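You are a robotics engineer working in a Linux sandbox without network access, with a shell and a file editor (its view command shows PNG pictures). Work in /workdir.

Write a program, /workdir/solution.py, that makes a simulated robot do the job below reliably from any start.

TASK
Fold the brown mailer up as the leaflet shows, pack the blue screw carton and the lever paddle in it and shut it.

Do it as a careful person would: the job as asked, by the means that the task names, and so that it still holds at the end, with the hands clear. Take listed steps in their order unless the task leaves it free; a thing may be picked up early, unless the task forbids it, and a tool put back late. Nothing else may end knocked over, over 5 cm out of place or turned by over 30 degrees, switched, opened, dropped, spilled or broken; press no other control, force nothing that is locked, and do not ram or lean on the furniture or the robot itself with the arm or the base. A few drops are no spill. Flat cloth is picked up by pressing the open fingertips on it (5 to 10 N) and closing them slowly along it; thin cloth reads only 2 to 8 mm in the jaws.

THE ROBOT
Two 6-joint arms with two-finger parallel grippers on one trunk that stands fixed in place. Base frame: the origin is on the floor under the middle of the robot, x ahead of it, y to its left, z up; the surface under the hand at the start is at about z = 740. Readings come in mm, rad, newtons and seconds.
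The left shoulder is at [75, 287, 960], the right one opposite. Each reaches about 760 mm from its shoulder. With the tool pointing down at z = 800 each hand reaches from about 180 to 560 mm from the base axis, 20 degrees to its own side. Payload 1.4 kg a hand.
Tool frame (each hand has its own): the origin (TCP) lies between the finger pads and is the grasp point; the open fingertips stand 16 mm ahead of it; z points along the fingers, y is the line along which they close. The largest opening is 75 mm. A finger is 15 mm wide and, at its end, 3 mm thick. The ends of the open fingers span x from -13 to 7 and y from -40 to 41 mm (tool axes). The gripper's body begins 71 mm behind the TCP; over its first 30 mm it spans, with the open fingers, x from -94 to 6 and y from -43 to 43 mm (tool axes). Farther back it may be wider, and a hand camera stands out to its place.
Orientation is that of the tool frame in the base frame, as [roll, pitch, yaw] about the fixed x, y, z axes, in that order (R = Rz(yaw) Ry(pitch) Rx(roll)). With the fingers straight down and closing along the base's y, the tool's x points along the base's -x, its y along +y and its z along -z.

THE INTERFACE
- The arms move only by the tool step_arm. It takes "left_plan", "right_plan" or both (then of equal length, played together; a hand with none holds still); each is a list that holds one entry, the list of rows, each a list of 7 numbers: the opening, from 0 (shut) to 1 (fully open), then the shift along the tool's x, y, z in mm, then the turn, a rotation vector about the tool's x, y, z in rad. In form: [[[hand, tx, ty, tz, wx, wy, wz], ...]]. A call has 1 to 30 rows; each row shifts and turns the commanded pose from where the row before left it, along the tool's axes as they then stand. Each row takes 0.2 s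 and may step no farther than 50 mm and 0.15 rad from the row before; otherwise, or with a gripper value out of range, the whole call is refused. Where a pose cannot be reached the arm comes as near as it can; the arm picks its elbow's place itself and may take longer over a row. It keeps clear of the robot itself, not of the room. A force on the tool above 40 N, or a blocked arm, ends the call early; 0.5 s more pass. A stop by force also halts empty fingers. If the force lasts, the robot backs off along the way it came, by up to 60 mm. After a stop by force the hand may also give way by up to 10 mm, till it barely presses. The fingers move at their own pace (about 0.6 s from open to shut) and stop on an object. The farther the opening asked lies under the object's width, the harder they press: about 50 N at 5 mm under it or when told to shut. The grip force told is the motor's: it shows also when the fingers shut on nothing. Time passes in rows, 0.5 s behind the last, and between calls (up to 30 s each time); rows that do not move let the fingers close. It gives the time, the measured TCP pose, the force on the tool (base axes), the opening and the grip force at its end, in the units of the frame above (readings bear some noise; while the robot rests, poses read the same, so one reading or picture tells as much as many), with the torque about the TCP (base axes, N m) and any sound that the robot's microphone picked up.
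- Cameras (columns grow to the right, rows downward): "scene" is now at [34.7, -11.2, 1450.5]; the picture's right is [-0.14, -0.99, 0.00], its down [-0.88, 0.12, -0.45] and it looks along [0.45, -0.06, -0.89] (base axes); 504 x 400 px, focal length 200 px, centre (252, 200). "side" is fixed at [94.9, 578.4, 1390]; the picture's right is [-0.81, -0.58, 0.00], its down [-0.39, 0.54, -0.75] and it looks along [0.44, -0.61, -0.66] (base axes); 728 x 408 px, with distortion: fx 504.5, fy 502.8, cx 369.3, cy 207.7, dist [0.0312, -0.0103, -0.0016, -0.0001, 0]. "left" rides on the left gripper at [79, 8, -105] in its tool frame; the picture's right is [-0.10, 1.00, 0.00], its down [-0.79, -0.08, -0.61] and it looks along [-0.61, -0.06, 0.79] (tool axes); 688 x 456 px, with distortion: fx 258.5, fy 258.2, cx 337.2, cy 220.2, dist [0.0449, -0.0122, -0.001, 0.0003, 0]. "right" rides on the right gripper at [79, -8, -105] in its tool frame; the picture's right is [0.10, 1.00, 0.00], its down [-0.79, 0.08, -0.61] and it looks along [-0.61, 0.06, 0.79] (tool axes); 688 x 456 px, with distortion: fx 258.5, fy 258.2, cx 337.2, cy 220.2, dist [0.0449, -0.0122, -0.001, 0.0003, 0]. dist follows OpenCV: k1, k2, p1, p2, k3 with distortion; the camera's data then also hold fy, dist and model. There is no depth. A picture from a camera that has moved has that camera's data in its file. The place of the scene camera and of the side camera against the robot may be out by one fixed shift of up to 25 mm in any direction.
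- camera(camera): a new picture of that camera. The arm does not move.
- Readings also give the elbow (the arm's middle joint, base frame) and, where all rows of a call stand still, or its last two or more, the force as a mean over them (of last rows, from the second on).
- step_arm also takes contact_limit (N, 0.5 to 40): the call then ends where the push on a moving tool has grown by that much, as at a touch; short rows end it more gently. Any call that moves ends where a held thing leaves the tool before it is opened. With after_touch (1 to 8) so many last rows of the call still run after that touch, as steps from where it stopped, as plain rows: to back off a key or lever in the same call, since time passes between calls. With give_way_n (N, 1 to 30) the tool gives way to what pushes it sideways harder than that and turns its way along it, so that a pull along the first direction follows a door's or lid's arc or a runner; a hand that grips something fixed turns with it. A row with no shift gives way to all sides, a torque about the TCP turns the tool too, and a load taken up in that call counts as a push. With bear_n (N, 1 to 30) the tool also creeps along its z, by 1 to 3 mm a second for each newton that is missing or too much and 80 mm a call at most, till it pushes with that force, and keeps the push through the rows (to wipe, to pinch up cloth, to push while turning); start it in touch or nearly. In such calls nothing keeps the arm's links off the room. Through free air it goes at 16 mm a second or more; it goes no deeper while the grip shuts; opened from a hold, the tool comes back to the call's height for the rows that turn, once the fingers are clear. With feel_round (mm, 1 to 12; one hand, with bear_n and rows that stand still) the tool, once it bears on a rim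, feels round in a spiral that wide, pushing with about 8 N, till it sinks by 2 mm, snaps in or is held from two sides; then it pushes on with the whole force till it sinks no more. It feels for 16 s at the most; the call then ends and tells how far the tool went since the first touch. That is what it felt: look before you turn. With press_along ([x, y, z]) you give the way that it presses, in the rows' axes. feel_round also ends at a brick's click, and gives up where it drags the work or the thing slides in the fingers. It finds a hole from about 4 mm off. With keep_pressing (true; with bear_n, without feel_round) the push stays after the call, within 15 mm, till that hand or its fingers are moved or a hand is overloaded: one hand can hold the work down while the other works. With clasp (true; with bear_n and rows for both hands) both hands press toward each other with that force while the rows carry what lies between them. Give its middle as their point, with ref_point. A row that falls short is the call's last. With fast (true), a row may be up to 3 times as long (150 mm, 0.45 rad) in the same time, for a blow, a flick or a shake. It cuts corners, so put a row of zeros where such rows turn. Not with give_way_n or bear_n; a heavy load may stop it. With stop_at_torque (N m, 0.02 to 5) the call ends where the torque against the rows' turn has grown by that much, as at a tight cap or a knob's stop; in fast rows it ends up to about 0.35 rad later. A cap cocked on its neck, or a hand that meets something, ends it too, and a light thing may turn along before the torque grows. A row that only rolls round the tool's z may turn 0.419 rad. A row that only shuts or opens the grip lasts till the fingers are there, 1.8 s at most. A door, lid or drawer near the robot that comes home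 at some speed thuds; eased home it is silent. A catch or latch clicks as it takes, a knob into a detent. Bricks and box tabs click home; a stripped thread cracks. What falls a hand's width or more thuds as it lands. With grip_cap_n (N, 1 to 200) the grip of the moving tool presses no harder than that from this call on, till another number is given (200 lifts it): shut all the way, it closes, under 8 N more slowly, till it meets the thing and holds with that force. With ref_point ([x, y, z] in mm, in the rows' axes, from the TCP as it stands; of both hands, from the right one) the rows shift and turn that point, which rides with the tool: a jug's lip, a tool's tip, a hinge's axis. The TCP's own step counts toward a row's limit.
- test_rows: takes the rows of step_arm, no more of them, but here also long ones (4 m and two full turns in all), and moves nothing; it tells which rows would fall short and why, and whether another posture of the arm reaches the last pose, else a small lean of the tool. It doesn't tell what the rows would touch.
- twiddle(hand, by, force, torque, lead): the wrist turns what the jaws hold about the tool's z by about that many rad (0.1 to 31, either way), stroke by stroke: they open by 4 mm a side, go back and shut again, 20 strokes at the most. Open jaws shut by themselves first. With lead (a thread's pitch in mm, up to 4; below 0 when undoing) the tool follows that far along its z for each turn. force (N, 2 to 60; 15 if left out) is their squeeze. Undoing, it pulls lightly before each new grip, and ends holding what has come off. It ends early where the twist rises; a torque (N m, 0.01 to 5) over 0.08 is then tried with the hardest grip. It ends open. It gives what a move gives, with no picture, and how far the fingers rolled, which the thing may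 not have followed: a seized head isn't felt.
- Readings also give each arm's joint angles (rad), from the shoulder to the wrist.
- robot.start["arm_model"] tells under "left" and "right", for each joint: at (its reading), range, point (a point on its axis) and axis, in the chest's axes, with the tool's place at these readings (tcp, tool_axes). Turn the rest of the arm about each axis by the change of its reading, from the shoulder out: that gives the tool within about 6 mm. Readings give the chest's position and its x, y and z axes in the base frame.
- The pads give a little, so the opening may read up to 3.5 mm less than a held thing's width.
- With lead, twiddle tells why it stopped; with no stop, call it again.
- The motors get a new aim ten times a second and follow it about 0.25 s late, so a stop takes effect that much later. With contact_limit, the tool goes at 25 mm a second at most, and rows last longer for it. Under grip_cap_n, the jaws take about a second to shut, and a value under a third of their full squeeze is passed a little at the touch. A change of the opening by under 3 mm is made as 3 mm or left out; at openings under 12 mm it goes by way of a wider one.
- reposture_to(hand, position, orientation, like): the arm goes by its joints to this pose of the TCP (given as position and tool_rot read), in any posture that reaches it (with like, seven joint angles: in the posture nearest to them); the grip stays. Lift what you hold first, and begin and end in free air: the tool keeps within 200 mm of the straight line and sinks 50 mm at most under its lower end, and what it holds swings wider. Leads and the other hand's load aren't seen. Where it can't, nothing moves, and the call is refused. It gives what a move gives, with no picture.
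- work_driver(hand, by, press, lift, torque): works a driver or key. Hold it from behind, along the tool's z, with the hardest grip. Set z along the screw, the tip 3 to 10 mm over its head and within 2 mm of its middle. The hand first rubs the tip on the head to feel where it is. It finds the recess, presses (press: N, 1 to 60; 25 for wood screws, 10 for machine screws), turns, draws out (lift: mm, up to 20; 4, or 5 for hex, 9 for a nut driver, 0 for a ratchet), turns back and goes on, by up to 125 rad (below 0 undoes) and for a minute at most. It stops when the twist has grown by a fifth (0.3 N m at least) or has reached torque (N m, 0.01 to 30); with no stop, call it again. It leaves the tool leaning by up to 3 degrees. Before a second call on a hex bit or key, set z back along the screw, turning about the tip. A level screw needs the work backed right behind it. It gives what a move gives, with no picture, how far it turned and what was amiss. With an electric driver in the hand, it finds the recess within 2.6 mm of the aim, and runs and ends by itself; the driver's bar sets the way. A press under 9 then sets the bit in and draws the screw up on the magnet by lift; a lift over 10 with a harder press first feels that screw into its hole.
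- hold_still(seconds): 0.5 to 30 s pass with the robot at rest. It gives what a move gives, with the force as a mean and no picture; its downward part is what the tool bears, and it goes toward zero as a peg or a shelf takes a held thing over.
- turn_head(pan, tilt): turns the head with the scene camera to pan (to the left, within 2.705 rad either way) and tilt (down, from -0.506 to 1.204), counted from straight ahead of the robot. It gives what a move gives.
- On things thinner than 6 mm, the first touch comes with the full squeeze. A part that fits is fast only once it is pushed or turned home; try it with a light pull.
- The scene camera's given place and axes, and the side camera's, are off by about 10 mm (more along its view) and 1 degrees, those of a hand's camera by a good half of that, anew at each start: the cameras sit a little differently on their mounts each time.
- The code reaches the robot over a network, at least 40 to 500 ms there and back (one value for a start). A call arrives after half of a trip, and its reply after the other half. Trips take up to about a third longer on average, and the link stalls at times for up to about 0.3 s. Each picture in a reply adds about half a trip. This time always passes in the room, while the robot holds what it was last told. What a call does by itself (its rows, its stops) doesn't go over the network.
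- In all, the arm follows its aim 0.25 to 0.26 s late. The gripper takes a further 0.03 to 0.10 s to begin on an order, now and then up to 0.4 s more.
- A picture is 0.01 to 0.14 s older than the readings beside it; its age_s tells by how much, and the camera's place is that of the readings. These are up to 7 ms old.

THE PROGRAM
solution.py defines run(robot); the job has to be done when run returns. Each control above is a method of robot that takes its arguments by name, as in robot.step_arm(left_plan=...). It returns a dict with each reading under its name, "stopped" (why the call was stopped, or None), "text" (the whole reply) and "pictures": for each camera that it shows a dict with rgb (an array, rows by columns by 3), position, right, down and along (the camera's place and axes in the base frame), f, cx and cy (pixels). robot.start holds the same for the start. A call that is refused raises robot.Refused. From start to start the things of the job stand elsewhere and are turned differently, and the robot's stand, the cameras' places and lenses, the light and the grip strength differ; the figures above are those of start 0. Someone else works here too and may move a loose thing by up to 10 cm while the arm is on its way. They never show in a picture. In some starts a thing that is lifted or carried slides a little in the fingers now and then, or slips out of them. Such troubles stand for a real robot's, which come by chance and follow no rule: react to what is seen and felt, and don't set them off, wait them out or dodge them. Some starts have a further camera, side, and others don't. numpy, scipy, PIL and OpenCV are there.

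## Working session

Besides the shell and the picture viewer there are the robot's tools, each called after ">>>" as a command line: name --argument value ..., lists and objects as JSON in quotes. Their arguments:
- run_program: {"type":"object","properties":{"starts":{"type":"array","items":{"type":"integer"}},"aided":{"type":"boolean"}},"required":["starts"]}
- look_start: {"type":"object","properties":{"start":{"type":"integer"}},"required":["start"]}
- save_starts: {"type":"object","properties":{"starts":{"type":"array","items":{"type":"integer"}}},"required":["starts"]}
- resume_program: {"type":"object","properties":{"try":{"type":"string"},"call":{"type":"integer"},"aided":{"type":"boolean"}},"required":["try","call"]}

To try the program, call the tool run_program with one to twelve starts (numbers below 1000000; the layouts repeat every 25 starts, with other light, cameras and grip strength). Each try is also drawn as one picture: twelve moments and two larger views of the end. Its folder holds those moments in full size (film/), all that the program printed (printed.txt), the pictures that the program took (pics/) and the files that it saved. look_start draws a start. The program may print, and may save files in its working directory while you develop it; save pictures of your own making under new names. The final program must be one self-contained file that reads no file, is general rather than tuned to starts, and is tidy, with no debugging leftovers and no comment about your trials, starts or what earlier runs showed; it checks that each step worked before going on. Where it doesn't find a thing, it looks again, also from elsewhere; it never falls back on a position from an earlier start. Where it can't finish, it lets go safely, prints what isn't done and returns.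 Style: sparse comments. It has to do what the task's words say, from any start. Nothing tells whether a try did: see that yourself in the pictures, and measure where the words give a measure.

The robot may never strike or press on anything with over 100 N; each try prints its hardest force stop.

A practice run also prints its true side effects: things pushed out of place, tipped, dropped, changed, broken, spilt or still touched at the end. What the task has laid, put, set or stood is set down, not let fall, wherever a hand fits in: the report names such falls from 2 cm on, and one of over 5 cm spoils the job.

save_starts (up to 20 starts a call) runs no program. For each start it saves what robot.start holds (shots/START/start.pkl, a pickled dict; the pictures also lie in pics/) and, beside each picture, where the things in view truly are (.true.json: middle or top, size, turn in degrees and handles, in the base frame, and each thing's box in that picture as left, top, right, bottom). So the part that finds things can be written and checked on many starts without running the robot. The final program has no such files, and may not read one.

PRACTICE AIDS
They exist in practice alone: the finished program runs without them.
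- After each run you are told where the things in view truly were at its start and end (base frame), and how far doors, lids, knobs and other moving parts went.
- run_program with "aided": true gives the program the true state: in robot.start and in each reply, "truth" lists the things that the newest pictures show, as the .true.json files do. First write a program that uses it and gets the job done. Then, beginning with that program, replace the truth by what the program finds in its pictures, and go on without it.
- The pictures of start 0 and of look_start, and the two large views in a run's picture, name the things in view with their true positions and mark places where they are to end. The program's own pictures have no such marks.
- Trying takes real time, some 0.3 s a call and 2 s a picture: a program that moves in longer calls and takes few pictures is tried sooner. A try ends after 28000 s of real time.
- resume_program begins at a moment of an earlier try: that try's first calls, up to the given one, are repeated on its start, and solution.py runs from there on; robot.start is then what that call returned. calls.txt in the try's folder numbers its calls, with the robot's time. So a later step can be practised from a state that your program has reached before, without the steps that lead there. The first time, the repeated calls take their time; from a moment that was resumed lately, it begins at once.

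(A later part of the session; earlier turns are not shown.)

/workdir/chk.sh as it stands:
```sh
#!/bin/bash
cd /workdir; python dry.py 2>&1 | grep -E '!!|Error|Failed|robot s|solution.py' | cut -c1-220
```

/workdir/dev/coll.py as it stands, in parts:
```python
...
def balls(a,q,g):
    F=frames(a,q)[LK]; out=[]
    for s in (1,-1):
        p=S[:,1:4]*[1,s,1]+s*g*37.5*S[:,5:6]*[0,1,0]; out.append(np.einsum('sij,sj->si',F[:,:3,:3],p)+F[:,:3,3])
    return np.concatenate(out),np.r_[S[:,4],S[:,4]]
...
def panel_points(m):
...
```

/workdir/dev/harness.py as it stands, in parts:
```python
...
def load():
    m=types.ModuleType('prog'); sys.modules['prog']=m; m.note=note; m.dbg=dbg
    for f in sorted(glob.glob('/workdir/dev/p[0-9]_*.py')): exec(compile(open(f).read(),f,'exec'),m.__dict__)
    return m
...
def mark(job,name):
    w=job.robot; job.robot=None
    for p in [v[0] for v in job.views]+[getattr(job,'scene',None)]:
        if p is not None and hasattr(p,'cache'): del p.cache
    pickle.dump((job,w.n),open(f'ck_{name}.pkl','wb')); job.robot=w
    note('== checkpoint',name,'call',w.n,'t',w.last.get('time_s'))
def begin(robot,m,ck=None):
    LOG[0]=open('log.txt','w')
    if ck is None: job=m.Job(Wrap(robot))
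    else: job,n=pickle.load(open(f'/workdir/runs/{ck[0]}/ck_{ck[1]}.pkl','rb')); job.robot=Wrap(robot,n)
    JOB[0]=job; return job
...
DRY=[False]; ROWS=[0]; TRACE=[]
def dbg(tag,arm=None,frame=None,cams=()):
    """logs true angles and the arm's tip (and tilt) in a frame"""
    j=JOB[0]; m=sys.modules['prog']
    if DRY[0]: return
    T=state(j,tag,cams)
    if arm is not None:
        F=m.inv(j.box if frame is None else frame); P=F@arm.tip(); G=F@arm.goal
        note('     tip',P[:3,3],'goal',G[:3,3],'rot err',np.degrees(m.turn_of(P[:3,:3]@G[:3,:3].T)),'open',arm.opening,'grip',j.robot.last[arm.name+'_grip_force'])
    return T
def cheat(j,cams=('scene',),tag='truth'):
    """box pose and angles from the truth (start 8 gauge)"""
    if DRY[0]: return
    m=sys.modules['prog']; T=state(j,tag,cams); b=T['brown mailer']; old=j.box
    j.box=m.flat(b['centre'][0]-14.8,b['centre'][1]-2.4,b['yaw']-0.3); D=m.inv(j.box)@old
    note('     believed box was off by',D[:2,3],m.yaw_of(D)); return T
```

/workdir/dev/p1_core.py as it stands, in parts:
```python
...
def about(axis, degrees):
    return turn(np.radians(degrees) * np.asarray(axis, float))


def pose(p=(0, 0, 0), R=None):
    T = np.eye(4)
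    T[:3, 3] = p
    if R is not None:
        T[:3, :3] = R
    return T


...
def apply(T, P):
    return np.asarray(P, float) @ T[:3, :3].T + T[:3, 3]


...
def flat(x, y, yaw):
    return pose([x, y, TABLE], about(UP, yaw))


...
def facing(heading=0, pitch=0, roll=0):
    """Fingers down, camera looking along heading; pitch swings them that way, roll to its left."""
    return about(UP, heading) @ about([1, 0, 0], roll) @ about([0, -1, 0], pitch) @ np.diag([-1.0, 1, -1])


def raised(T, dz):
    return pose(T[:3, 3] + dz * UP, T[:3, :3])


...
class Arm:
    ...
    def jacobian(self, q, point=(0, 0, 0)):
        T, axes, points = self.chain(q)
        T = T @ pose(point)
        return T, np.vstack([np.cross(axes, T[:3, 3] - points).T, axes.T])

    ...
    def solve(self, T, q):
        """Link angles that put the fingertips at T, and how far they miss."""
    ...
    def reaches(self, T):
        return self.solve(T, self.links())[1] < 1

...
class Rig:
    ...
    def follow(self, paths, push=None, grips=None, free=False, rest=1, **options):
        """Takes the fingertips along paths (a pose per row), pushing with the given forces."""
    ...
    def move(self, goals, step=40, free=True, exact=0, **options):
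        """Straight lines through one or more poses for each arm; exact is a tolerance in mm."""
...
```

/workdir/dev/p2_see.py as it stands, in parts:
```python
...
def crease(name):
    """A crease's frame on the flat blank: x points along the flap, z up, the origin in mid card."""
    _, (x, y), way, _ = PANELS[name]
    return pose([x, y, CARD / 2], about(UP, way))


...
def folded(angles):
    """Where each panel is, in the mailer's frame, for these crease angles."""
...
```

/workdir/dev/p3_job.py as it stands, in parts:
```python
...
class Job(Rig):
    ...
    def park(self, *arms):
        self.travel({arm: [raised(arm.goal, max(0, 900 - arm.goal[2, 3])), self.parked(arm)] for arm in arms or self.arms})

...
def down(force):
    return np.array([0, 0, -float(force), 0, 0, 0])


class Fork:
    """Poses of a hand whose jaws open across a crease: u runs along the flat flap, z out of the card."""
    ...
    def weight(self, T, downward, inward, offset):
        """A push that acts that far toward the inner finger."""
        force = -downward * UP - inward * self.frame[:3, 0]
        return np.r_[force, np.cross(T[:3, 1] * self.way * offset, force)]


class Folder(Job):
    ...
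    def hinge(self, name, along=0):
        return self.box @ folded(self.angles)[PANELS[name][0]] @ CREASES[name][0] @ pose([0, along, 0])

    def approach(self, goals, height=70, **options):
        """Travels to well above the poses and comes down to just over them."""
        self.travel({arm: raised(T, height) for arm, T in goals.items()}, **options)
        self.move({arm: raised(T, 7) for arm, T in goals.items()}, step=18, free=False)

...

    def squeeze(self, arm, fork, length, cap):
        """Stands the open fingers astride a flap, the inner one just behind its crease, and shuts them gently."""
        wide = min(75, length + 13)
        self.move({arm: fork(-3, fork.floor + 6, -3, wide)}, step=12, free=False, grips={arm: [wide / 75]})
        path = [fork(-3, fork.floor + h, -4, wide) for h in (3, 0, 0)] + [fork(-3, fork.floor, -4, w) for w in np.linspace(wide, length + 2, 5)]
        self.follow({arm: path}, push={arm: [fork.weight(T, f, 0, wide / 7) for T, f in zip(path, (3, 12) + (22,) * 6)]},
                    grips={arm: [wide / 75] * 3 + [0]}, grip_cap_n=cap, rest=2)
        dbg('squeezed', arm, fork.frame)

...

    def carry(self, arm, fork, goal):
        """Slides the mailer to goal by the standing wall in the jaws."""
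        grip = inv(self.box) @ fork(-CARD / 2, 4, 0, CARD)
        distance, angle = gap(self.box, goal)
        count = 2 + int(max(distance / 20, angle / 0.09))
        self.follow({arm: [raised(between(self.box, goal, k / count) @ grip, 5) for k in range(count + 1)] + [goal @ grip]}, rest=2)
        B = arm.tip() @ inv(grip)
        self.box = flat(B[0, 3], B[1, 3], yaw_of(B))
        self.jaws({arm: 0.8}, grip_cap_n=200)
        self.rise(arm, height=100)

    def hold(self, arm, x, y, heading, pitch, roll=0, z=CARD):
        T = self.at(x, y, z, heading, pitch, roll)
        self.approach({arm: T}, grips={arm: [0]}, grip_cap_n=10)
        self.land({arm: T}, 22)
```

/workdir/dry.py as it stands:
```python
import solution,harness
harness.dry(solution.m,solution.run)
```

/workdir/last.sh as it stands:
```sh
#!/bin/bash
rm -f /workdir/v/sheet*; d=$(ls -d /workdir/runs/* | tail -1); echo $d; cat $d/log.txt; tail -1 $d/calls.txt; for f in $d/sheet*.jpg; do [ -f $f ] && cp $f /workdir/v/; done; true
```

View /workdir/start0/pics/000_side.png

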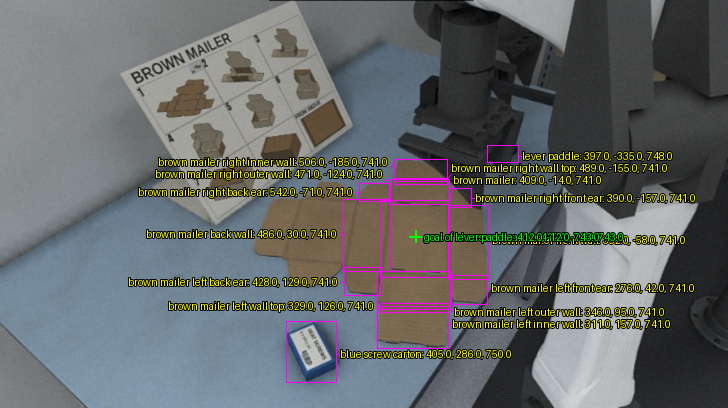

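```bash
cd /workdir; ls v runs | head -120; cat runs/032_start8/log.txt; python - <<'E'
import json
d=json.load(open('shots/8/pics/000_scene.true.json')) if __import__('os').path.exists('shots/8/pics/000_scene.true.json') else None
print(json.dumps(d)[:3500])
E
ls shots/8 shots/8/*
```

```text
runs:
003_start0
004_start0
005_start0
005_start1
006_start1
007_start8
008_start8
009_start8
010_start8
011_start8
012_start8
013_start8
014_start8
015_start8
016_start8
017_start8
018_start8
019_start8
020_start8
021_start8
022_start8
023_start8
024_start8
025_start8
026_start8
027_start8
028_start8
029_start8
030_start8
031_start8
032_start8

v:
a.jpg
a.png
b.png
sheet0.jpg
tops.jpg
#45 squeezed | box [422.0, -14.0, 742.0] -79.0 0 | 
     tip [44.2 -6.7 -1.9] goal [30.4  0.   1.5] rot err [-2.2 -2.4 -0.4] open 54.1 grip 6.4
#46 stroke | box [421.0, -14.0, 742.0] -79.0 0 | 
     tip [12.7 -3.   2.5] goal [18.7  0.  21.2] rot err [-0.6  2.  -0.7] open 0.0 grip 18.1
#48 truth | box [423.0, -13.0, 742.0] -79.0 0 | 
     believed box was off by [0.6 2.9] -0.2
#50 squeezed | box [420.0, -14.0, 742.0] -79.0 0 | 
     tip [45.  -7.7 -2.7] goal [29.4  0.   1.6] rot err [-2.4 -2.9  0.3] open 53.4 grip 8.1
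#51 stroke | box [420.0, -14.0, 742.0] -79.0 0 | 
     tip [15.  -3.7  4.3] goal [17.8  0.  21.7] rot err [-1.5  1.2 -0.7] open 5.3 grip 0.0
#53 truth | box [425.0, -14.0, 742.0] -79.0 0 | 
     believed box was off by [-1.4 -1.8] -0.0
#55 squeezed | box [423.0, -14.0, 742.0] -79.0 0 | 
     tip [40.2 -6.5 -2.3] goal [25.9  0.   1.8] rot err [-2.  -2.8  0. ] open 58.9 grip 8.6
#56 pinching | box [423.0, -14.0, 742.0] -79.0 0 | front=5
     tip [38.5 -4.3  2.8] goal [20.9  0.   3.8] rot err [-2.1 -3.6 -0.2] open 58.9 grip 8.7
#57 pinching | box [423.0, -14.0, 742.0] -79.0 0 | front=5
     tip [36.9 -4.8  3.3] goal [20.9  0.   3.8] rot err [-1.8 -3.1 -0.1] open 58.7 grip 15.8
#58 pinching | box [423.0, -14.0, 742.0] -79.0 0 | front=4
     tip [38.3 -5.5  2.8] goal [20.9  0.   3.8] rot err [-1.9 -3.2 -0.2] open 58.3 grip 14.4
#59 pinching | box [423.0, -14.0, 742.0] -79.0 0 | front=5
     tip [37.6 -4.6  3. ] goal [20.7  0.   3.8] rot err [-2.1 -3.2 -0.3] open 58.3 grip 14.9
#60 pinching | box [423.0, -14.0, 742.0] -79.0 0 | front=4
     tip [37.3 -5.7  2.6] goal [20.7  0.   3.8] rot err [-2.  -3.2 -0.3] open 58.3 grip 14.1
#61 pinching | box [423.0, -14.0, 742.0] -79.0 0 | front=4
     tip [37.1 -5.3  3.2] goal [20.7  0.   3.8] rot err [-1.9 -3.1 -0.3] open 58.3 grip 13.6
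#62 pinching | box [423.0, -14.0, 742.0] -79.0 0 | front=4
     tip [37.9 -5.2  2.8] goal [20.7  0.   3.8] rot err [-1.9 -3.  -0.5] open 58.3 grip 13.6
#63 pinching | box [423.0, -14.0, 742.0] -79.0 0 | front=4
     tip [38.  -5.3  2.6] goal [20.7  0.   3.8] rot err [-2.  -3.1 -0.5] open 58.2 grip 13.4
#64 pinched | box [423.0, -14.0, 742.0] -79.0 0 | front=4
     tip [38.3 -6.   2.7] goal [20.7  0.   3.8] rot err [-2.  -3.2 -0.5] open 58.2 grip 13.4
== checkpoint end call 64 t 134.4
real s 119.7 {'step_arm': array([ 20., 116.,  59.]), 'camera': array([3., 4., 0.])}
{"time_s": 0.0, "things": [{"name": "brown mailer", "centre": [426.0, -13.0, 741.0], "size": [186.0, 113.0, 3.0], "yaw": -79.0, "tilt": 0, "foot_top_z": [740.0, 743.0], "box": [257, 187, 313, 217]}, {"name": "blue screw carton", "centre": [332.0, 430.0, 750.0], "size": [75.0, 46.0, 21.0], "yaw": -137.0, "tilt": 0, "foot_top_z": [740.0, 761.0], "box": [141, 191, 164, 216]}, {"name": "brown mailer inside", "top": [430.0, -12.0, 743.0], "size": [142.0, 86.0], "yaw": -79.0}, {"name": "lever paddle", "centre": [528.0, -310.0, 748.0], "size": [85.0, 37.0, 17.0], "yaw": -148.0, "tilt": 0, "foot_top_z": [740.0, 757.0], "box": [368, 178, 384, 200]}, {"name": "brown mailer left inner wall", "centre": [388.0, 180.0, 741.0], "handles": [[384.0, 204.0, 741.0]], "moves": "turns", "axis": [0.98, 0.19, 0.0], "pivot": [394.0, 149.0, 741.0], "now": 0.0, "shut_open": [90.0, 0.0], "box": [217, 188, 237, 216]}, {"name": "brown mailer right front ear", "centre": [361.0, -143.0, 741.0], "handles": [[369.0, -161.0, 741.0]], "moves": "turns", "axis": [-0.98, -0.19, 0.0], "pivot": [355.0, -118.0, 741.0], "now": -0.0, "shut_open": [90.0, 0.0], "box": [313, 217, 330, 235]}, {"name": "brown mailer left wall top", "centre": [395.0, 146.0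, 741.0], "moves": "turns", "axis": [0.98, 0.19, 0.0], "pivot": [396.0, 142.0, 741.0], "now": 0.0, "shut_open": [90.0, 0.0], "box": [236, 188, 239, 216]}, {"name": "brown mailer left outer wall", "centre": [402.0, 111.0, 741.0], "moves": "turns", "axis": [0.98, 0.19, 0.0], "pivot": [408.0, 78.0, 741.0], "now": -0.0, "shut_open": [90.0, 0.0], "box": [238, 187, 258, 218]}, {"name": "brown mailer front wall", "centre": [339.0, -30.0, 741.0], "moves": "turns", "axis": [-0.19, 0.98, 0.0], "pivot": [370.0, -24.0, 741.0], "now": 0.0, "shut_open": [90.0, 0.0], "box": [258, 216, 315, 236]}, {"name": "brown mailer left front ear", "centre": [318.0, 83.0, 741.0], "handles": [[318.0, 103.0, 741.0]], "moves": "turns", "axis": [0.98, 0.19, 0.0], "pivot": [321.0, 58.0, 741.0], "now": -0.0, "shut_open": [90.0, 0.0], "box": [243, 218, 259, 235]}, {"name": "brown mailer right outer wall", "centre": [450.0, -137.0, 741.0], "moves": "turns", "axis": [-0.98, -0.19, 0.0], "pivot": [443.0, -105.0, 741.0], "now": -0.0, "shut_open": [90.0, 0.0], "box": [309, 186, 333, 217]}, {"name": "brown mailer right wall top", "centre": [456.0, -172.0, 741.0], "moves": "turns", "axis": [-0.98, -0.19, 0.0], "pivot": [456.0, -169.0, 741.0], "now": 0.0, "shut_open": [90.0, 0.0], "box": [329, 193, 335, 216]}, {"name": "brown mailer left back ear", "centre": [490.0, 116.0, 741.0], "handles": [[482.0, 135.0, 741.0]], "moves": "turns", "axis": [0.98, 0.19, 0.0], "pivot": [497.0, 92.0, 741.0], "now": 0.0, "shut_open": [90.0, 0.0], "box": [243, 173, 258, 187]}, {"name": "brown mailer right inner wall", "centre": [463.0, -207.0, 741.0], "handles": [[468.0, -231.0, 741.0]], "moves": "turns", "axis": [-0.98, -0.19, 0.0], "pivot": [457.0, -175.0, 741.0], "now": 0.0, "shut_open": [90.0, 0.0], "box": [331, 193, 352, 216]},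 {"name": "brown mailer right back ear", "centre": [534.0, -109.0, 741.0], "handles": [[533.0, -129.0, 741.0]], "moves": "turns", "axis": [-0.98, -0.19, 0.0], "pivot": [531.0, -84.0, 741.0], "now": 0.0, "shut_open": [90.0, 0.0], "box": [307, 172, 323, 186]}, {"name": "brown mailer back wall", "centre": [513.0, 4.0, 741.0], "moves": "turns", "axis": [0.19, -0.98, 0.0], "pivot": [481.0, -2.0, 741.0], "now": -0.0, "shut_open": [90.0, 0.0], "box": [257, 172, 309, 187]}]}
shots/8/start.pkl

shots/8:
pics
start.pkl

shots/8/pics:
000_left.json
000_left.png
000_left.true.json
000_right.json
000_right.png
000_right.true.json
000_scene.json
000_scene.png
000_scene.true.json
000_side.json
000_side.png
000_side.true.json
```

```bash
cd /workdir
python - <<'E'
s=open('dev/p3_job.py').read()
i=s.index('    def squeeze(self'); k=s.index('    def carry(self')
s=s[:i]+'''    def plant(self, arm, fork, u):
        """Stands the open fingers astride a flap with the weight on the inner one, just behind the crease."""
        T = fork(u, fork.floor, -2.3, 75)
        self.move({arm: raised(T, 6)}, step=12, free=False, grips={arm: [1]}, grip_cap_n=200, exact=1.5)
        dbg('hover', arm, fork.frame)
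        self.follow({arm: [raised(T, h) for h in (3, 0, 0)]}, push={arm: [fork.weight(T, f, 0, 0) for f in (1, 6, 14)]})
        dbg('landed', arm, fork.frame)
        for _ in range(2):
            self.follow({arm: [arm.tip()]}, push={arm: fork.weight(T, 25, 2.5, 22)})
            dbg('loaded', arm, fork.frame)
        return Fork(arm, arm.tip() @ inv(T) @ fork.frame @ pose([u, 0, 0]), fork.way, fork.pitch)

    def squeeze(self, arm, fork, width, cap):
        T = fork(0, fork.floor, -2.5, width)
        self.follow({arm: [T]}, push={arm: fork.weight(T, 25, 3.5, 0.3 * width)}, grips={arm: [0]}, grip_cap_n=cap, rest=3)
        dbg('squeezed', arm, fork.frame)

    def stroke(self, arm, fork, top):
        """Tips a squeezed flap up by rolling the hand over the inner finger, lets go and rolls back."""
        held = arm.opening
        path = [fork(0, fork.floor, a, held) for a in [0, 4, 9, *np.linspace(15, top, 2 + int((top - 15) / 7))]]
        self.follow({arm: path}, push={arm: [fork.weight(T, 25, 4, held / 2) for T in path]})
        dbg('stroke', arm, fork.frame, (arm.name,))
        if arm.opening < 8 and held < 60:
            return
        widths = np.r_[np.linspace(arm.opening, 75, 2 + int((75 - arm.opening) / 20))[1:], 75]
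        path = [fork(0, fork.floor, top, w) for w in widths] + [fork(0, fork.floor, a, 75) for a in np.linspace(top, -2.3, 2 + int(top / 7))[1:]]
        self.follow({arm: path}, push={arm: [fork.weight(T, 22, 0, 30) for T in path]}, grips={arm: widths / 75}, grip_cap_n=200)
        dbg('back', arm, fork.frame, (arm.name,))

    def pinch_up(self, arm, fork):
        """Goes on shutting the jaws, so that the flap's edge climbs the outer finger till the flap stands."""
        for _ in range(8):
            before = arm.opening
            if before < 7:
                return True
            widths = np.maximum(arm.opening - np.array([4, 8, 12]), CARD)
            path = [fork(0, fork.floor, 0, w) for w in widths]
            self.follow({arm: path}, push={arm: [fork.weight(T, min(25, 12 + w / 3), 2, w / 2) for T, w in zip(path, widths)]}, rest=0)
            dbg('pinching', arm, fork.frame)
            if arm.opening > before - 2:
                return False

'''+s[k:]
open('dev/p3_job.py','w').write(s)
E
cat > solution.py <<'E'
import sys; sys.path.insert(0,'/workdir/dev')
from harness import *
m=load(); globals().update({k:v for k,v in m.__dict__.items() if k[0]!='_'})
@guard
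def run(robot):
    j=begin(robot,m,('009_start8','cal')); j.__class__=Folder; L,R=j.left,j.right
    f=Fork(L,j.hinge('front',-28),pitch=25)
    j.approach({L:f(-5,f.floor,-2.3,75)})
    g=j.plant(L,f,-5)
    for top in (32,42,42):
        j.squeeze(L,g,68,11)
        if DRY[0]: L.opening=68
        if L.opening<55: break
        j.stroke(L,g,top)
    else: j.squeeze(L,g,55,13)
    j.pinch_up(L,g); T=dbg('pinched',L,g.frame,('left',))
    mark(j,'pinched')
E
./chk.sh
```

```text
 robot s 32.6
```

>>> resume_program --try "009_start8" --call 41 --aided true

```text
start 8: the program ran to its end; ended at 122 s after 28 calls; force stops 0; side effects: spares is still touched; spares front is still touched; picture: runs/033_start8/film.png
truly, at the start (base frame, mm): brown mailer middle [426.0, -13.0, 741.0], turned -79.0 degrees; blue screw carton middle [332.0, 430.0, 750.0], turned -137.0 degrees; brown mailer inside top [430.0, -12.0, 743.0], turned -79.0 degrees; lever paddle middle [528.0, -310.0, 748.0], turned -148.0 degrees; brown mailer left inner wall middle [388.0, 180.0, 741.0], turned to 0.0 degrees (shut 90.0, open 0.0); brown mailer right front ear middle [361.0, -143.0, 741.0], turned to -0.0 degrees (shut 90.0, open 0.0); brown mailer left wall top middle [395.0, 146.0, 741.0], turned to 0.0 degrees (shut 90.0, open 0.0); brown mailer left outer wall middle [402.0, 111.0, 741.0], turned to -0.0 degrees (shut 90.0, open 0.0); brown mailer front wall middle [339.0, -30.0, 741.0], turned to 0.0 degrees (shut 90.0, open 0.0); brown mailer left front ear middle [318.0, 83.0, 741.0], turned to -0.0 degrees (shut 90.0, open 0.0); brown mailer right outer wall middle [450.0, -137.0, 741.0], turned to -0.0 degrees (shut 90.0, open 0.0); brown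 mailer right wall top middle [456.0, -172.0, 741.0], turned to 0.0 degrees (shut 90.0, open 0.0); brown mailer left back ear middle [490.0, 116.0, 741.0], turned to 0.0 degrees (shut 90.0, open 0.0); brown mailer right inner wall middle [463.0, -207.0, 741.0], turned to 0.0 degrees (shut 90.0, open 0.0); brown mailer right back ear middle [534.0, -109.0, 741.0], turned to 0.0 degrees (shut 90.0, open 0.0); brown mailer back wall middle [513.0, 4.0, 741.0], turned to -0.0 degrees (shut 90.0, open 0.0)
truly, at the end (base frame, mm): brown mailer middle [421.0, -12.0, 741.0], turned -79.0 degrees; blue screw carton middle [332.0, 430.0, 750.0], turned -137.0 degrees; brown mailer inside top [425.0, -11.0, 743.0], turned -79.0 degrees; lever paddle middle [528.0, -310.0, 748.0], turned -148.0 degrees; brown mailer front wall middle [366.0, -23.0, 774.0], turned to 90.2 degrees (shut 90.0, open 0.0); brown mailer left front ear middle [343.0, 89.0, 773.0], turned to 0.0 degrees (shut 90.0, open 0.0); brown mailer left outer wall middle [396.0, 111.0, 742.0], turned to 0.1 degrees (shut 90.0, open 0.0); brown mailer left wall top middle [389.0, 146.0, 742.0], turned to -0.0 degrees (shut 90.0, open 0.0); brown mailer back wall middle [509.0, 5.0, 742.0], turned to 0.0 degrees (shut 90.0, open 0.0); brown mailer right front ear middle [389.0, -136.0, 773.0], turned to 0.0 degrees (shut 90.0, open 0.0); brown mailer left back ear middle [484.0, 118.0, 742.0], turned to 0.0 degrees (shut 90.0, open 0.0); brown mailer left inner wall middle [382.0, 181.0, 742.0], turned to -0.0 degrees (shut 90.0, open 0.0); brown mailer right outer wall middle [446.0, -136.0, 742.0], turned to 0.1 degrees (shut 90.0, open 0.0); brown mailer right wall top middle [453.0, -171.0, 742.0], turned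 to 0.0 degrees (shut 90.0, open 0.0); brown mailer right back ear middle [530.0, -108.0, 742.0], turned to 0.0 degrees (shut 90.0, open 0.0); brown mailer lid middle [594.0, 23.0, 742.0], turned to -0.0 degrees (shut 90.0, open 0.0)
truly, parts that move: brown mailer left inner wall turns from 90 (shut) to 0 (open) degrees: 0 at the start, 0 to 0 on the way, -0 at the end; brown mailer right front ear turns from 90 (shut) to 0 (open) degrees: -0 at the start, -0 to -0 on the way, 0 at the end; brown mailer left wall top turns from 90 (shut) to 0 (open) degrees: 0 at the start, 0 to 0 on the way, -0 at the end; brown mailer left outer wall turns from 90 (shut) to 0 (open) degrees: -0 at the start, -0 to 0.1 on the way, 0.1 at the end; brown mailer front wall turns from 90 (shut) to 0 (open) degrees: 0 at the start, 0 to 119.8 on the way, 90.2 at the end; brown mailer left front ear turns from 90 (shut) to 0 (open) degrees: -0 at the start, -0 to -0 on the way, 0 at the end; brown mailer right outer wall turns from 90 (shut) to 0 (open) degrees: -0 at the start, -0 to 0.2 on the way, 0.1 at the end; brown mailer right wall top turns from 90 (shut) to 0 (open) degrees: 0 at the start, 0 to 0 on the way, 0 at the end
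```

```bash
cd /workdir; ./last.sh
```

```text
/workdir/runs/033_start8
#47 hover | box [426.0, -13.0, 741.0] -79.0 0 | 
     tip [29.5  2.7 10.6] goal [32.5  0.   8.3] rot err [ 0.2  0.4 -0. ] open 75.0 grip 0.1
#48 landed | box [426.0, -13.0, 742.0] -79.0 0 | 
     tip [35.8 -5.8  0.6] goal [32.5  0.   2.3] rot err [-1.3 -0.6 -0.1] open 74.9 grip 0.1
#49 loaded | box [426.0, -13.0, 742.0] -79.0 0 | 
     tip [ 38.  -10.7  -2.5] goal [35.8 -5.8  0.6] rot err [-0.9 -0.6  0.1] open 74.9 grip 0.0
#50 loaded | box [426.0, -13.0, 741.0] -79.0 0 | 
     tip [ 38.4 -11.3  -3.6] goal [ 38.  -10.7  -2.5] rot err [-0.1 -0.2  0. ] open 74.9 grip 0.1
#51 squeezed | box [425.0, -13.0, 742.0] -79.0 0 | 
     tip [34.1  1.8  1.6] goal [34.   0.   2.3] rot err [-0.5 -0.1 -0. ] open 67.7 grip 13.2
#53 stroke | box [425.0, -13.0, 741.0] -79.0 0 | front=36
     tip [25.1  4.6 24.8] goal [28.7  0.  21.8] rot err [ 0.8  1.1 -0.2] open 63.7 grip 8.0
#55 back | box [425.0, -13.0, 742.0] -79.0 0 | front=14
     tip [43.   0.5  4.8] goal [37.5  0.   2.3] rot err [ 0.4 -0.1 -1. ] open 74.6 grip 0.0
#56 squeezed | box [424.0, -13.0, 742.0] -79.0 0 | front=14
     tip [36.   0.3  1.2] goal [34.   0.   2.3] rot err [-1.5 -0.1 -0.1] open 62.5 grip 12.5
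#58 stroke | box [424.0, -13.0, 741.0] -79.0 0 | front=60
     tip [21.4  4.8 28.4] goal [23.2  0.  24.7] rot err [ 1.   0.6 -0.2] open 60.0 grip 8.9
#60 back | box [424.0, -13.0, 742.0] -79.0 0 | front=29
     tip [45.3  0.4  4.7] goal [37.5  0.   2.3] rot err [-0.  -0.2 -0.9] open 74.9 grip 0.2
#61 squeezed | box [421.0, -13.0, 742.0] -79.0 0 | front=29
     tip [35.4  0.   2.1] goal [34.   0.   2.3] rot err [-1.4  0.3 -0.2] open 58.7 grip 5.1
#63 stroke | box [420.0, -13.0, 741.0] -79.0 0 | front=120
     tip [ 4.8  4.  10.8] goal [21.8  0.  23.5] rot err [ 1.5  5.4 -1.1] open 11.3 grip 0.1
#65 back | box [422.0, -12.0, 742.0] -79.0 0 | front=62
     tip [43.4 -1.3  4.6] goal [37.5  0.   2.3] rot err [ 0.  -0.2 -0.8] open 74.9 grip 0.1
#66 squeezed | box [422.0, -12.0, 742.0] -79.0 0 | front=62
     tip [31.4 -0.6  2.2] goal [27.5  0.   2.6] rot err [-1.5  0.1 -0.9] open 54.7 grip 0.1
#67 pinching | box [421.0, -12.0, 742.0] -79.0 0 | front=66
     tip [20.4 -0.6  2.9] goal [21.3  0.   3.8] rot err [-0.5 -0.2 -0.2] open 28.3 grip 0.0
#68 pinching | box [421.0, -12.0, 742.0] -79.0 0 | front=91
     tip [5.  2.9 8.2] goal [8.1 0.  3.8] rot err [-0.2  0.3 -0.1] open 2.4 grip 54.7
#69 pinched | box [421.0, -12.0, 741.0] -79.0 0 | front=91
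     tip [5.1 2.7 8.5] goal [8.1 0.  3.8] rot err [-0.1  0.3 -0.2] open 2.4 grip 54.7
== checkpoint pinched call 69 t 121.4
== checkpoint end call 69 t 121.4
real s 80.6 {'step_arm': array([21., 71., 46.]), 'camera': array([ 7., 10.,  0.])}
69 121.8 s camera
```

```bash
cd /workdir
cat > dev/plan.py <<'E'
"""dev only: offline search for hand poses"""
import sys; sys.path.insert(0,'/workdir/dev')
import numpy as np, pickle, harness, coll
m=harness.load()
job,_=pickle.load(open('/workdir/runs/009_start8/ck_cal.pkl','rb'))
L,R=job.left,job.right
for a in (L,R): a.cal=np.zeros(21)
S=coll.S
HAND=S[S[:,0]==3]
def hand_balls(T,g):
    """T: fingertip pose"""
    out=[]
    for s in (1,-1):
        out.append(m.apply(T,HAND[:,1:4]*[1,s,1]+s*g*37.5*HAND[:,5:6]*[0,1,0]-m.TIP))
    return np.concatenate(out),np.r_[HAND[:,4],HAND[:,4]]
def cloud(angles,only=None,skip=()):
    P=[];N=[]
    for n,T in m.folded(angles).items():
        k=n if isinstance(n,str) else n[0]
        if n in skip or k in skip or (only and k not in only and n not in only): continue
        p=m.apply(T,coll.panel_points(m)[n]); P.append(p); N+=[n]*len(p)
    from scipy.spatial import cKDTree
    return cKDTree(np.concatenate(P)),N
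def clr(b,r,tree,rmin=8):
    k=r>=rmin; d,i=tree[0].query(b[k]); d=d-r[k]-1.5; j=d.argmin(); return d[j],tree[1][i[j]],int(np.nonzero(k)[0][j]%(len(r)//2))
def tilted(azimuth,lean,heading):
    """box frame; fingers point toward azimuth (0=+Y, 90=-X) by lean; heading as for an upright hand"""
    o=m.about(m.UP,90+azimuth)
    return o@m.about([0,-1,0],lean)@o.T@m.facing(90+heading)
def ik(arm,T,q=None):
    q0=arm.solve(m.pose([380,arm.side*120,850],m.facing(0)),arm.zero)[0] if q is None else q
    q,e=arm.solve(T,q0)
    return q,e
def margin(arm,q): return np.degrees(np.minimum(q-arm.range[:,0],arm.range[:,1]-q)).min()
def arm_balls(arm,q,g,box):
    b,r=coll.balls(arm,q,g); return m.apply(m.inv(box),b),r
def platform(arm,q,g):
    p,r=coll.balls(arm,q,g); d=np.stack([p[:,0]-170,np.abs(p[:,2]-850)-35],-1); return (np.linalg.norm(np.maximum(d,0),axis=-1)-r).min()
E
cat > /tmp/s1.py <<'E'
import sys; sys.path.insert(0,'/workdir/dev')
from plan import *
rng=np.random.default_rng(0)
phis=list(range(20,171,10))
trees=[cloud({'back':p,'lid':min(.25*p,max(0,178-p)*1.2),'front':45},only=('back','lid','tuck','wing','back ear')) for p in phis]
front=cloud({'front':40},only=('front','front ear'))
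res=[]
for _ in range(6000):
    X,Y=rng.uniform(-75,-55),rng.uniform(-30,10); az=rng.uniform(-130,30); lean=rng.uniform(25,60); hd=rng.uniform(-180,180)
    T=m.pose([X,Y,4],tilted(az,lean,hd)); b,r=hand_balls(T,0)
    if (b[:,2]-r)[r>=8].min()<3: continue
    f=clr(b,r,front)[0]
    if f<-5: continue
    for p,t in zip(phis,trees):
        c=clr(b,r,t)
        if c[0]<2: break
    res.append((p,X,Y,az,lean,hd,f,c[1],T))
res.sort(key=lambda x:-x[0])
n=0
for x in res[:400]:
    ok=[]
    for lam in (-60,-30,0,30,60):
        box=m.flat(380,0,lam-90); q,e=ik(L,box@x[-1])
        if e<1 and platform(L,q,0)>10: ok.append(lam)
    if ok: print(np.round(x[:7]),x[7],ok); n+=1
    if n>25: break
E
python /tmp/s1.py
```

```text
[130. -57. -29.   5.  45.  88.  -1.] tuck [-60, -30]
[120. -63. -29. -15.  26.  93.  14.] ('wing', -1) [-60, -30]
[120. -63.  -8.  -0.  45. -76.   2.] tuck [-60, -30, 0, 30, 60]
[120. -69.  -1.  14.  37. -94.   6.] tuck [-60, -30, 0, 30, 60]
[120. -67.  -5. -19.  45.  84.   1.] ('wing', -1) [-60, -30, 0]
[120. -56. -11.  13.  41.  92.   5.] tuck [-60, -30]
[120. -75.  -1. -22.  48.  67.   4.] ('wing', -1) [-60, -30, 0]
[ 120.  -63.  -25.  -23.   25. -114.    4.] tuck [-30, 0, 30, 60]
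[120. -68. -30.  19.  33. -83.   9.] tuck [-60, -30, 0, 30]
[120. -56.  -8.  17.  37.  95.  15.] tuck [-60, -30]
[ 120.  -65.  -17.  -74.   59. -121.   11.] ('wing', -1) [0]
[120. -73. -18. -27.  34.  74.  17.] ('wing', -1) [-60, -30, 0]
[ 120.  -58.   -8.  -25.   38. -111.    6.] tuck [-30, 0, 30, 60]
[120. -57.  -6.  15.  40.  98.  10.] tuck [-60, -30]
[ 120.  -69.  -27.  -49.   37. -120.    9.] ('wing', -1) [0, 30, 60]
[ 120.  -59.    4.  -68.   59. -130.    9.] ('wing', -1) [0]
[ 120.  -74.    9.  -57.   55. -120.   13.] ('wing', -1) [0]
[120. -64. -22. -63.  52.  38.  14.] ('wing', -1) [-60, -30, 0]
[120. -68. -20. -55.  57. -97.  -4.] ('wing', -1) [-30]
[120. -68. -12. -53.  44.  67.  16.] ('wing', -1) [-60, -30, 0]
[120. -63. -24. -38.  37.  93.   2.] ('wing', -1) [-60, -30]
[ 120.  -68.  -30.  -75.   54. -151.   -5.] ('wing', -1) [0]
[120. -68.  -7. -42.  54.  60.   1.] ('wing', -1) [-60, -30, 0]
[120. -69. -25.  21.  32. 106.   7.] tuck [-60, -30]
[ 120.  -56.   -2.  -73.   59. -144.   -1.] ('wing', -1) [0]
[120. -56.  -9. -38.  53.  65.  -3.] ('wing', -1) [-60, -30, 0]
```

```bash
cd /workdir; cat > /tmp/s2.py <<'E'
import sys; sys.path.insert(0,'/workdir/dev')
from plan import *
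for cx,cy,lam in ((355,0,0),(400,0,0),(355,0,-20),(400,0,-20),(400,-40,-10)):
  box=m.flat(cx,cy,lam-90)
  print('box',cx,cy,lam)
  for az,lean in ((90,55),(75,55),(60,55),(90,45)):
    q=None; out=[]
    for X,phi,r in ((160,3,125),(55,3,125),(55,45,122),(55,90,115),(55,130,105),(55,165,90)):
        T=box@m.pose([X,56.5+r*np.cos(np.radians(phi)),r*np.sin(np.radians(phi))],tilted(az,lean,az-90))
        q,e=ik(R,T,q); out.append(f'{e:.0f}/{margin(R,q):.0f}/{platform(R,q,0):.0f}')
    print('  ',az,lean,out)
  for X,Y,az,lean,hd in ((-60,-20,-10,30,-100),(-60,-20,-25,35,-100),(-175,10,-60,25,-90)):
    q,e=ik(L,box@m.pose([X,Y,4],tilted(az,lean,hd))); print('   holder',X,Y,round(e),round(margin(L,q)),round(platform(L,q,0)))
E
python /tmp/s2.py
```

```text
box 355 0 0
   90 55 ['0/26/173', '0/34/174', '0/35/211', '0/35/150', '0/36/77', '0/36/57']
   75 55 ['0/35/198', '0/40/194', '0/41/206', '0/42/126', '0/36/53', '0/32/33']
   60 55 ['0/42/209', '0/50/202', '0/51/189', '0/42/110', '0/25/36', '0/21/16']
   90 45 ['0/29/182', '0/41/174', '0/43/212', '0/45/155', '0/46/80', '0/47/57']
   holder -60 -20 0 46 38
   holder -60 -20 0 35 31
   holder -175 10 0 37 128
box 400 0 0
   90 55 ['31/23/167', '22/26/160', '0/34/189', '0/35/194', '0/35/122', '0/36/102']
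   75 55 ['0/35/183', '0/40/180', '0/40/215', '0/41/170', '0/43/98', '0/43/78']
   60 55 ['0/42/200', '0/50/193', '0/50/227', '0/52/153', '0/35/81', '0/31/61']
   90 45 ['29/9/159', '28/9/150', '284/3/114', '277/3/111', '240/3/107', '198/3/106']
   holder -60 -20 0 52 79
   holder -60 -20 0 42 63
   holder -175 10 0 48 169
box 355 0 -20
   90 55 ['0/34/172', '0/40/208', '0/41/173', '0/44/99', '0/28/28', '0/25/9']
   75 55 ['0/40/158', '0/49/194', '0/51/158', '0/32/86', '0/18/14', '0/16/-5']
   60 55 ['0/42/129', '0/44/159', '0/40/145', '0/24/81', '0/12/9', '0/8/-14']
   90 45 ['0/44/177', '0/49/213', '0/50/179', '0/51/111', '0/35/39', '0/30/14']
   holder -60 -20 0 38 56
   holder -60 -20 0 32 50
   holder -175 10 0 27 177
box 400 0 -20
   90 55 ['0/35/203', '0/39/199', '0/40/217', '0/44/142', '0/39/73', '0/35/54']
   75 55 ['0/41/203', '0/49/207', '0/51/203', '0/43/128', '0/28/59', '0/26/40']
   60 55 ['0/51/174', '0/48/194', '0/46/187', '0/34/123', '0/21/53', '0/18/6']
   90 45 ['0/45/210', '0/48/202', '0/49/224', '0/52/152', '0/46/81', '0/40/59']
   holder -60 -20 0 40 86
   holder -60 -20 0 38 80
   holder -175 10 0 25 222
box 400 -40 -10
   90 55 ['0/33/174', '0/35/182', '0/35/216', '0/36/167', '0/37/96', '0/38/76']
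   75 55 ['0/36/196', '0/41/199', '0/42/227', '0/44/148', '0/36/76', '0/31/56']
   60 55 ['0/43/207', '0/52/206', '0/53/216', '0/42/137', '0/25/65', '0/21/39']
   90 45 ['0/33/183', '0/42/183', '0/45/218', '0/46/174', '0/47/101', '0/47/79']
   holder -60 -20 0 56 82
   holder -60 -20 0 48 71
   holder -175 10 0 43 197
```

```bash
cd /workdir; python - <<'E'
s=open('dev/p3_job.py').read()
i=s.index('    def hold(self')
s=s[:i]+'''    def slant(self, spot, azimuth=0, lean=0, heading=0):
        """A fingertip pose in the box's frame, the fingers leant toward azimuth; both angles count left from the lid's way."""
        toward = about(UP, 90 + azimuth)
        return self.box @ pose(spot, toward @ about([0, -1, 0], lean) @ toward.T @ facing(90 + heading))

    def hold(self, arm, T, force=28):
        """Pins the card to the table with the shut fingers."""
        self.approach({arm: T}, grips={arm: [0]}, grip_cap_n=200)
        self.follow({arm: [raised(T, h) for h in (4, 1, 0, 0)]}, push={arm: [down(f) for f in (0, 3, 8, 14)]})
        for _ in range(2):
            self.follow({arm: [arm.tip()]}, push={arm: down(force)})

    def release(self, arm, height=60):
        self.follow({arm: [raised(arm.tip(), z) for z in (0, 6, 16, 35, height)]}, push={arm: [down(f) for f in (8, 0, 0, 0, 0)]})

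    def lift(self, arm, fork, length, tops):
        u = max(-8, length - 70)
        self.approach({arm: fork(u, fork.floor, -2.3, 75)}, grips={arm: [1]})
        fork = self.plant(arm, fork, u)
        for top in tops:
            self.squeeze(arm, fork, length - u - 2, 11)
            if DRY[0]: arm.opening = 64
            self.stroke(arm, fork, top)
        return fork

    def sweep(self, arm, crease, stations, orient, stiffness, step=14):
        """Pushes a flap round its crease; a station is (place along the crease, angle, radius)."""
        path, pushes = [], []
        for (a, b) in zip(stations, stations[1:]):
            count = 1 + int(max(abs(b[0] - a[0]), np.radians(abs(b[1] - a[1])) * b[2], abs(b[2] - a[2])) / step)
            for along, angle, radius in np.linspace(a, b, count + 1)[1:]:
                c, s = np.cos(np.radians(angle)), np.sin(np.radians(angle))
                path.append(pose(apply(crease, [radius * c, along, radius * s]), orient))
                force = stiffness * min(10 + angle, 29 + 0.4 * angle) / radius * (b[1] > a[1])
                pushes.append(crease[:3, :3] @ [-s - 0.3 * c, 0, c - 0.3 * s] * force)
        self.follow({arm: path}, push={arm: pushes})
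'''
open('dev/p3_job.py','w').write(s)
s=open('dev/harness.py').read()
s=s.replace("m.note=note; m.dbg=dbg","m.note=note; m.dbg=dbg; m.DRY=DRY")
s=s.replace("""'open',arm.opening,""","""'F',F[:3,:3]@(np.linalg.solve(arm.jacobian(arm.q,m.TIP)[1].T,arm.lag()*m.STIFFNESS*1000))[:3],'open',arm.opening,""")
open('dev/harness.py','w').write(s)
E
cat > solution.py <<'E'
import sys; sys.path.insert(0,'/workdir/dev')
from harness import *
m=load(); globals().update({k:v for k,v in m.__dict__.items() if k[0]!='_'})
@guard
def run(robot):
    j=begin(robot,m,('033_start8','pinched')); L,R=j.left,j.right
    j.carry(L,Fork(L,j.hinge('front',-28),pitch=25),flat(385,0,-90)); j.park(L); cheat(j,('scene',),tag='carried')
    j.lift(R,Fork(R,j.hinge(('wing',1)),pitch=20),55.7,(35,42)); j.release(R)
    cheat(j,('right',)); mark(j,'wing')
    j.hold(L,j.slant([-60,-20,4],-20,30,-100)); dbg('held',L,None,('left',))
    T=j.slant([160,187,5],75,55,-15); j.approach({R:T},grips={R:[0]}); O=T[:3,:3]; B=j.hinge('back')
    j.move({R:[T,j.slant([125,187,5],75,55,-15)]},step=10,free=False); dbg('under',R,None,('right',))
    mark(j,'under')
    j.sweep(R,B,[(-125,1.5,130),(-108,8,130),(-98,20,130)],O,4); dbg('20',R,B,('scene',))
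    j.sweep(R,B,[(-98,20,130),(-80,45,128),(-65,65,122)],O,4); dbg('65',R,B,('scene',))
    j.sweep(R,B,[(-65,65,122),(-58,95,112)],O,4); dbg('95',R,B,('scene',))
    j.sweep(R,B,[(-58,95,112),(-58,35,122)],O,4); dbg('35',R,B,('scene',))
    j.release(L); cheat(j,('left',)); B=j.hinge('back')
    mark(j,'half')
    j.hold(L,j.slant([-188,0,4],-70,20,-20))
    j.sweep(R,B,[(-58,35,122),(-58,95,112)],O,4); dbg('95',R,B,('scene',))
    j.sweep(R,B,[(-58,95,112),(-58,135,100)],O,4); dbg('135',R,B,('scene',))
    j.sweep(R,B,[(-58,135,100),(-58,165,85)],O,4); dbg('165',R,B,('scene',))
    j.sweep(R,B,[(-58,165,85),(-58,120,105),(-58,75,115)],O,4); dbg('rel',R,B,('scene','right'))
E
./chk.sh
```

```text
  File "/workdir/solution.py", line 8, in run
    raise Failed(f"the {self.name} hand cannot reach {np.round(T[:3, 3])}")
prog.Failed: the right hand cannot reach [ 575. -108.  763.]
 robot s 25.6
```

```bash
cd /workdir; python - <<'E'
s=open('dev/p3_job.py').read()
s=s.replace('''    def lift(self, arm, fork, length, tops):''','''    def fork(self, arm, frame, way=None):
        """The most upright way for this hand to work across a crease, or None."""
        for pitch in (0, 6, -6, 12, -12, 18, -18, 24, -24, 30, -30, 35):
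            fork = Fork(arm, frame, way, pitch)
            poses = [raised(fork(-5, 3, 0, 75), 70), fork(0, 3, -3, 85), fork(-10, 3, 0, 0), fork(5, 3, 46, 75), fork(5, 3, 40, 10)]
            if all(arm.reaches(T) for T in poses):
                return fork

    def lift(self, arm, fork, length, tops):''')
open('dev/p3_job.py','w').write(s)
E
cat > /tmp/s3.py <<'E'
import sys; sys.path.insert(0,'/workdir/dev')
from plan import *
job.__class__=m.Folder
for cx,cy,lam in ((355,0,0),(400,0,0),(355,-40,0),(400,-40,0),(355,0,-20),(400,0,-20),(400,-40,-10),(400,-60,-20),(400,0,-35)):
    job.box=m.flat(cx,cy,lam-90); R.q=R.aim=ik(R,m.pose([400,-200,850],m.facing(0)))[0]
    f=job.fork(R,job.hinge(('wing',1))); print(cx,cy,lam,f and (f.pitch,f.way))
E
python /tmp/s3.py
```

```text
355 0 0 (30, 1)
400 0 0 None
355 -40 0 (24, 1)
400 -40 0 (35, 1)
355 0 -20 (30, 1)
400 0 -20 None
400 -40 -10 (35, 1)
400 -60 -20 (30, 1)
400 0 -35 None
```

```bash
cd /workdir; python - <<'E'
s=open('dev/p3_job.py').read()
s=s.replace("def fork(self, arm, frame, way=None):","def fork(self, arm, frame, top, way=None):")
s=s.replace("[raised(fork(-5, 3, 0, 75), 70), fork(0, 3, -3, 85), fork(-10, 3, 0, 0), fork(5, 3, 46, 75), fork(5, 3, 40, 10)]","[raised(fork(-5, 3, 0, 75), 70), fork(-10, 3, 0, 0), fork(5, 3, top + 4, 75), fork(-10, 3, top + 4, 60)]")
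open('dev/p3_job.py','w').write(s)
E
cat > /tmp/s3.py <<'E'
import sys; sys.path.insert(0,'/workdir/dev')
from plan import *
job.__class__=m.Folder
for cx in (350,380):
  for cy in (0,-40,-80):
    out=[]
    for lam in (10,0,-10,-20):
        job.box=m.flat(cx,cy,lam-90); R.q=R.aim=ik(R,m.pose([400,-200,850],m.facing(0)))[0]
        f=job.fork(R,job.hinge(('wing',1)),30); out.append(f and f.pitch)
    print(cx,cy,out)
E
python /tmp/s3.py
```

```text
350 0 [30, 24, 24, 24]
350 -40 [24, 18, 18, 18]
350 -80 [18, 18, 12, 12]
380 0 [30, 30, 30, 30]
380 -40 [24, 24, 24, 24]
380 -80 [24, 24, 18, 18]
```

```bash
cd /workdir; sed -i 's/flat(385,0,-90)/flat(375,-50,-90)/; s/Fork(R,j.hinge((.wing.,1)),pitch=20),55.7,(35,42)/j.fork(R,j.hinge(("wing",1)),30),55.7,(30,30)/' solution.py; ./chk.sh
```

```text
 robot s 86.4
```

>>> resume_program --try "033_start8" --call 69 --aided true

```text
start 8: the program ran to its end; ended at 153 s after 16 calls; force stops 0; side effects: none; picture: runs/034_start8/film.png
truly, at the start (base frame, mm): brown mailer middle [426.0, -13.0, 741.0], turned -79.0 degrees; blue screw carton middle [332.0, 430.0, 750.0], turned -137.0 degrees; brown mailer inside top [430.0, -12.0, 743.0], turned -79.0 degrees; lever paddle middle [528.0, -310.0, 748.0], turned -148.0 degrees; brown mailer left inner wall middle [388.0, 180.0, 741.0], turned to 0.0 degrees (shut 90.0, open 0.0); brown mailer right front ear middle [361.0, -143.0, 741.0], turned to -0.0 degrees (shut 90.0, open 0.0); brown mailer left wall top middle [395.0, 146.0, 741.0], turned to 0.0 degrees (shut 90.0, open 0.0); brown mailer left outer wall middle [402.0, 111.0, 741.0], turned to -0.0 degrees (shut 90.0, open 0.0); brown mailer front wall middle [339.0,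 -30.0, 741.0], turned to 0.0 degrees (shut 90.0, open 0.0); brown mailer left front ear middle [318.0, 83.0, 741.0], turned to -0.0 degrees (shut 90.0, open 0.0); brown mailer right outer wall middle [450.0, -137.0, 741.0], turned to -0.0 degrees (shut 90.0, open 0.0); brown mailer right wall top middle [456.0, -172.0, 741.0], turned to 0.0 degrees (shut 90.0, open 0.0); brown mailer left back ear middle [490.0, 116.0, 741.0], turned to 0.0 degrees (shut 90.0, open 0.0); brown mailer right inner wall middle [463.0, -207.0, 741.0], turned to 0.0 degrees (shut 90.0, open 0.0); brown mailer right back ear middle [534.0, -109.0, 741.0], turned to 0.0 degrees (shut 90.0, open 0.0); brown mailer back wall middle [513.0, 4.0, 741.0], turned to -0.0 degrees (shut 90.0, open 0.0)
truly, at the end (base frame, mm): brown mailer middle [400.0, -48.0, 742.0], turned -88.0 degrees; blue screw carton middle [332.0, 430.0, 750.0], turned -137.0 degrees; brown mailer inside top [404.0, -48.0, 743.0], turned -88.0 degrees; lever paddle middle [528.0, -310.0, 748.0], turned -148.0 degrees; brown mailer right lid wing middle [580.0, -148.0, 742.0], turned to 0.3 degrees (shut 90.0, open 0.0); brown mailer right back ear middle [491.0, -160.0, 742.0], turned to 0.1 degrees (shut 90.0, open 0.0); brown mailer lid middle [577.0, -42.0, 741.0], turned to 0.0 degrees (shut 90.0, open 0.0); brown mailer tuck flap middle [660.0, -40.0, 742.0], turned to 0.1 degrees (shut 90.0, open 0.0); brown mailer back wall middle [490.0, -45.0, 742.0], turned to -0.0 degrees (shut 90.0, open 0.0); brown mailer right outer wall middle [404.0, -174.0, 742.0], turned to 0.0 degrees (shut 90.0, open 0.0); brown mailer right wall top middle [405.0, -209.0, 742.0], turned to 0.0 degrees (shut 90.0, open 0.0); brown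 mailer right inner wall middle [406.0, -245.0, 742.0], turned to 0.0 degrees (shut 90.0, open 0.0); brown mailer left lid wing middle [574.0, 64.0, 742.0], turned to 0.8 degrees (shut 90.0, open 0.0); brown mailer left back ear middle [485.0, 70.0, 742.0], turned to 0.9 degrees (shut 90.0, open 0.0); brown mailer right front ear middle [333.0, -165.0, 769.0], turned to 0.0 degrees (shut 90.0, open 0.0); brown mailer front wall middle [329.0, -50.0, 770.0], turned to 62.3 degrees (shut 90.0, open 0.0)
truly, parts that move: brown mailer left inner wall turns from 90 (shut) to 0 (open) degrees: 0 at the start, 0 to 0 on the way, 0 at the end; brown mailer right front ear turns from 90 (shut) to 0 (open) degrees: -0 at the start, -0 to -0 on the way, 0 at the end; brown mailer left wall top turns from 90 (shut) to 0 (open) degrees: 0 at the start, 0 to 0 on the way, 0 at the end; brown mailer left outer wall turns from 90 (shut) to 0 (open) degrees: -0 at the start, -0 to 0.9 on the way, 0.3 at the end; brown mailer front wall turns from 90 (shut) to 0 (open) degrees: 0 at the start, 0 to 119.8 on the way, 62.3 at the end; brown mailer left front ear turns from 90 (shut) to 0 (open) degrees: -0 at the start, -0 to -0 on the way, 0 at the end; brown mailer right outer wall turns from 90 (shut) to 0 (open) degrees: -0 at the start, -0 to 0.2 on the way, 0 at the end; brown mailer right wall top turns from 90 (shut) to 0 (open) degrees: 0 at the start, 0 to 0 on the way, 0 at the end
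```

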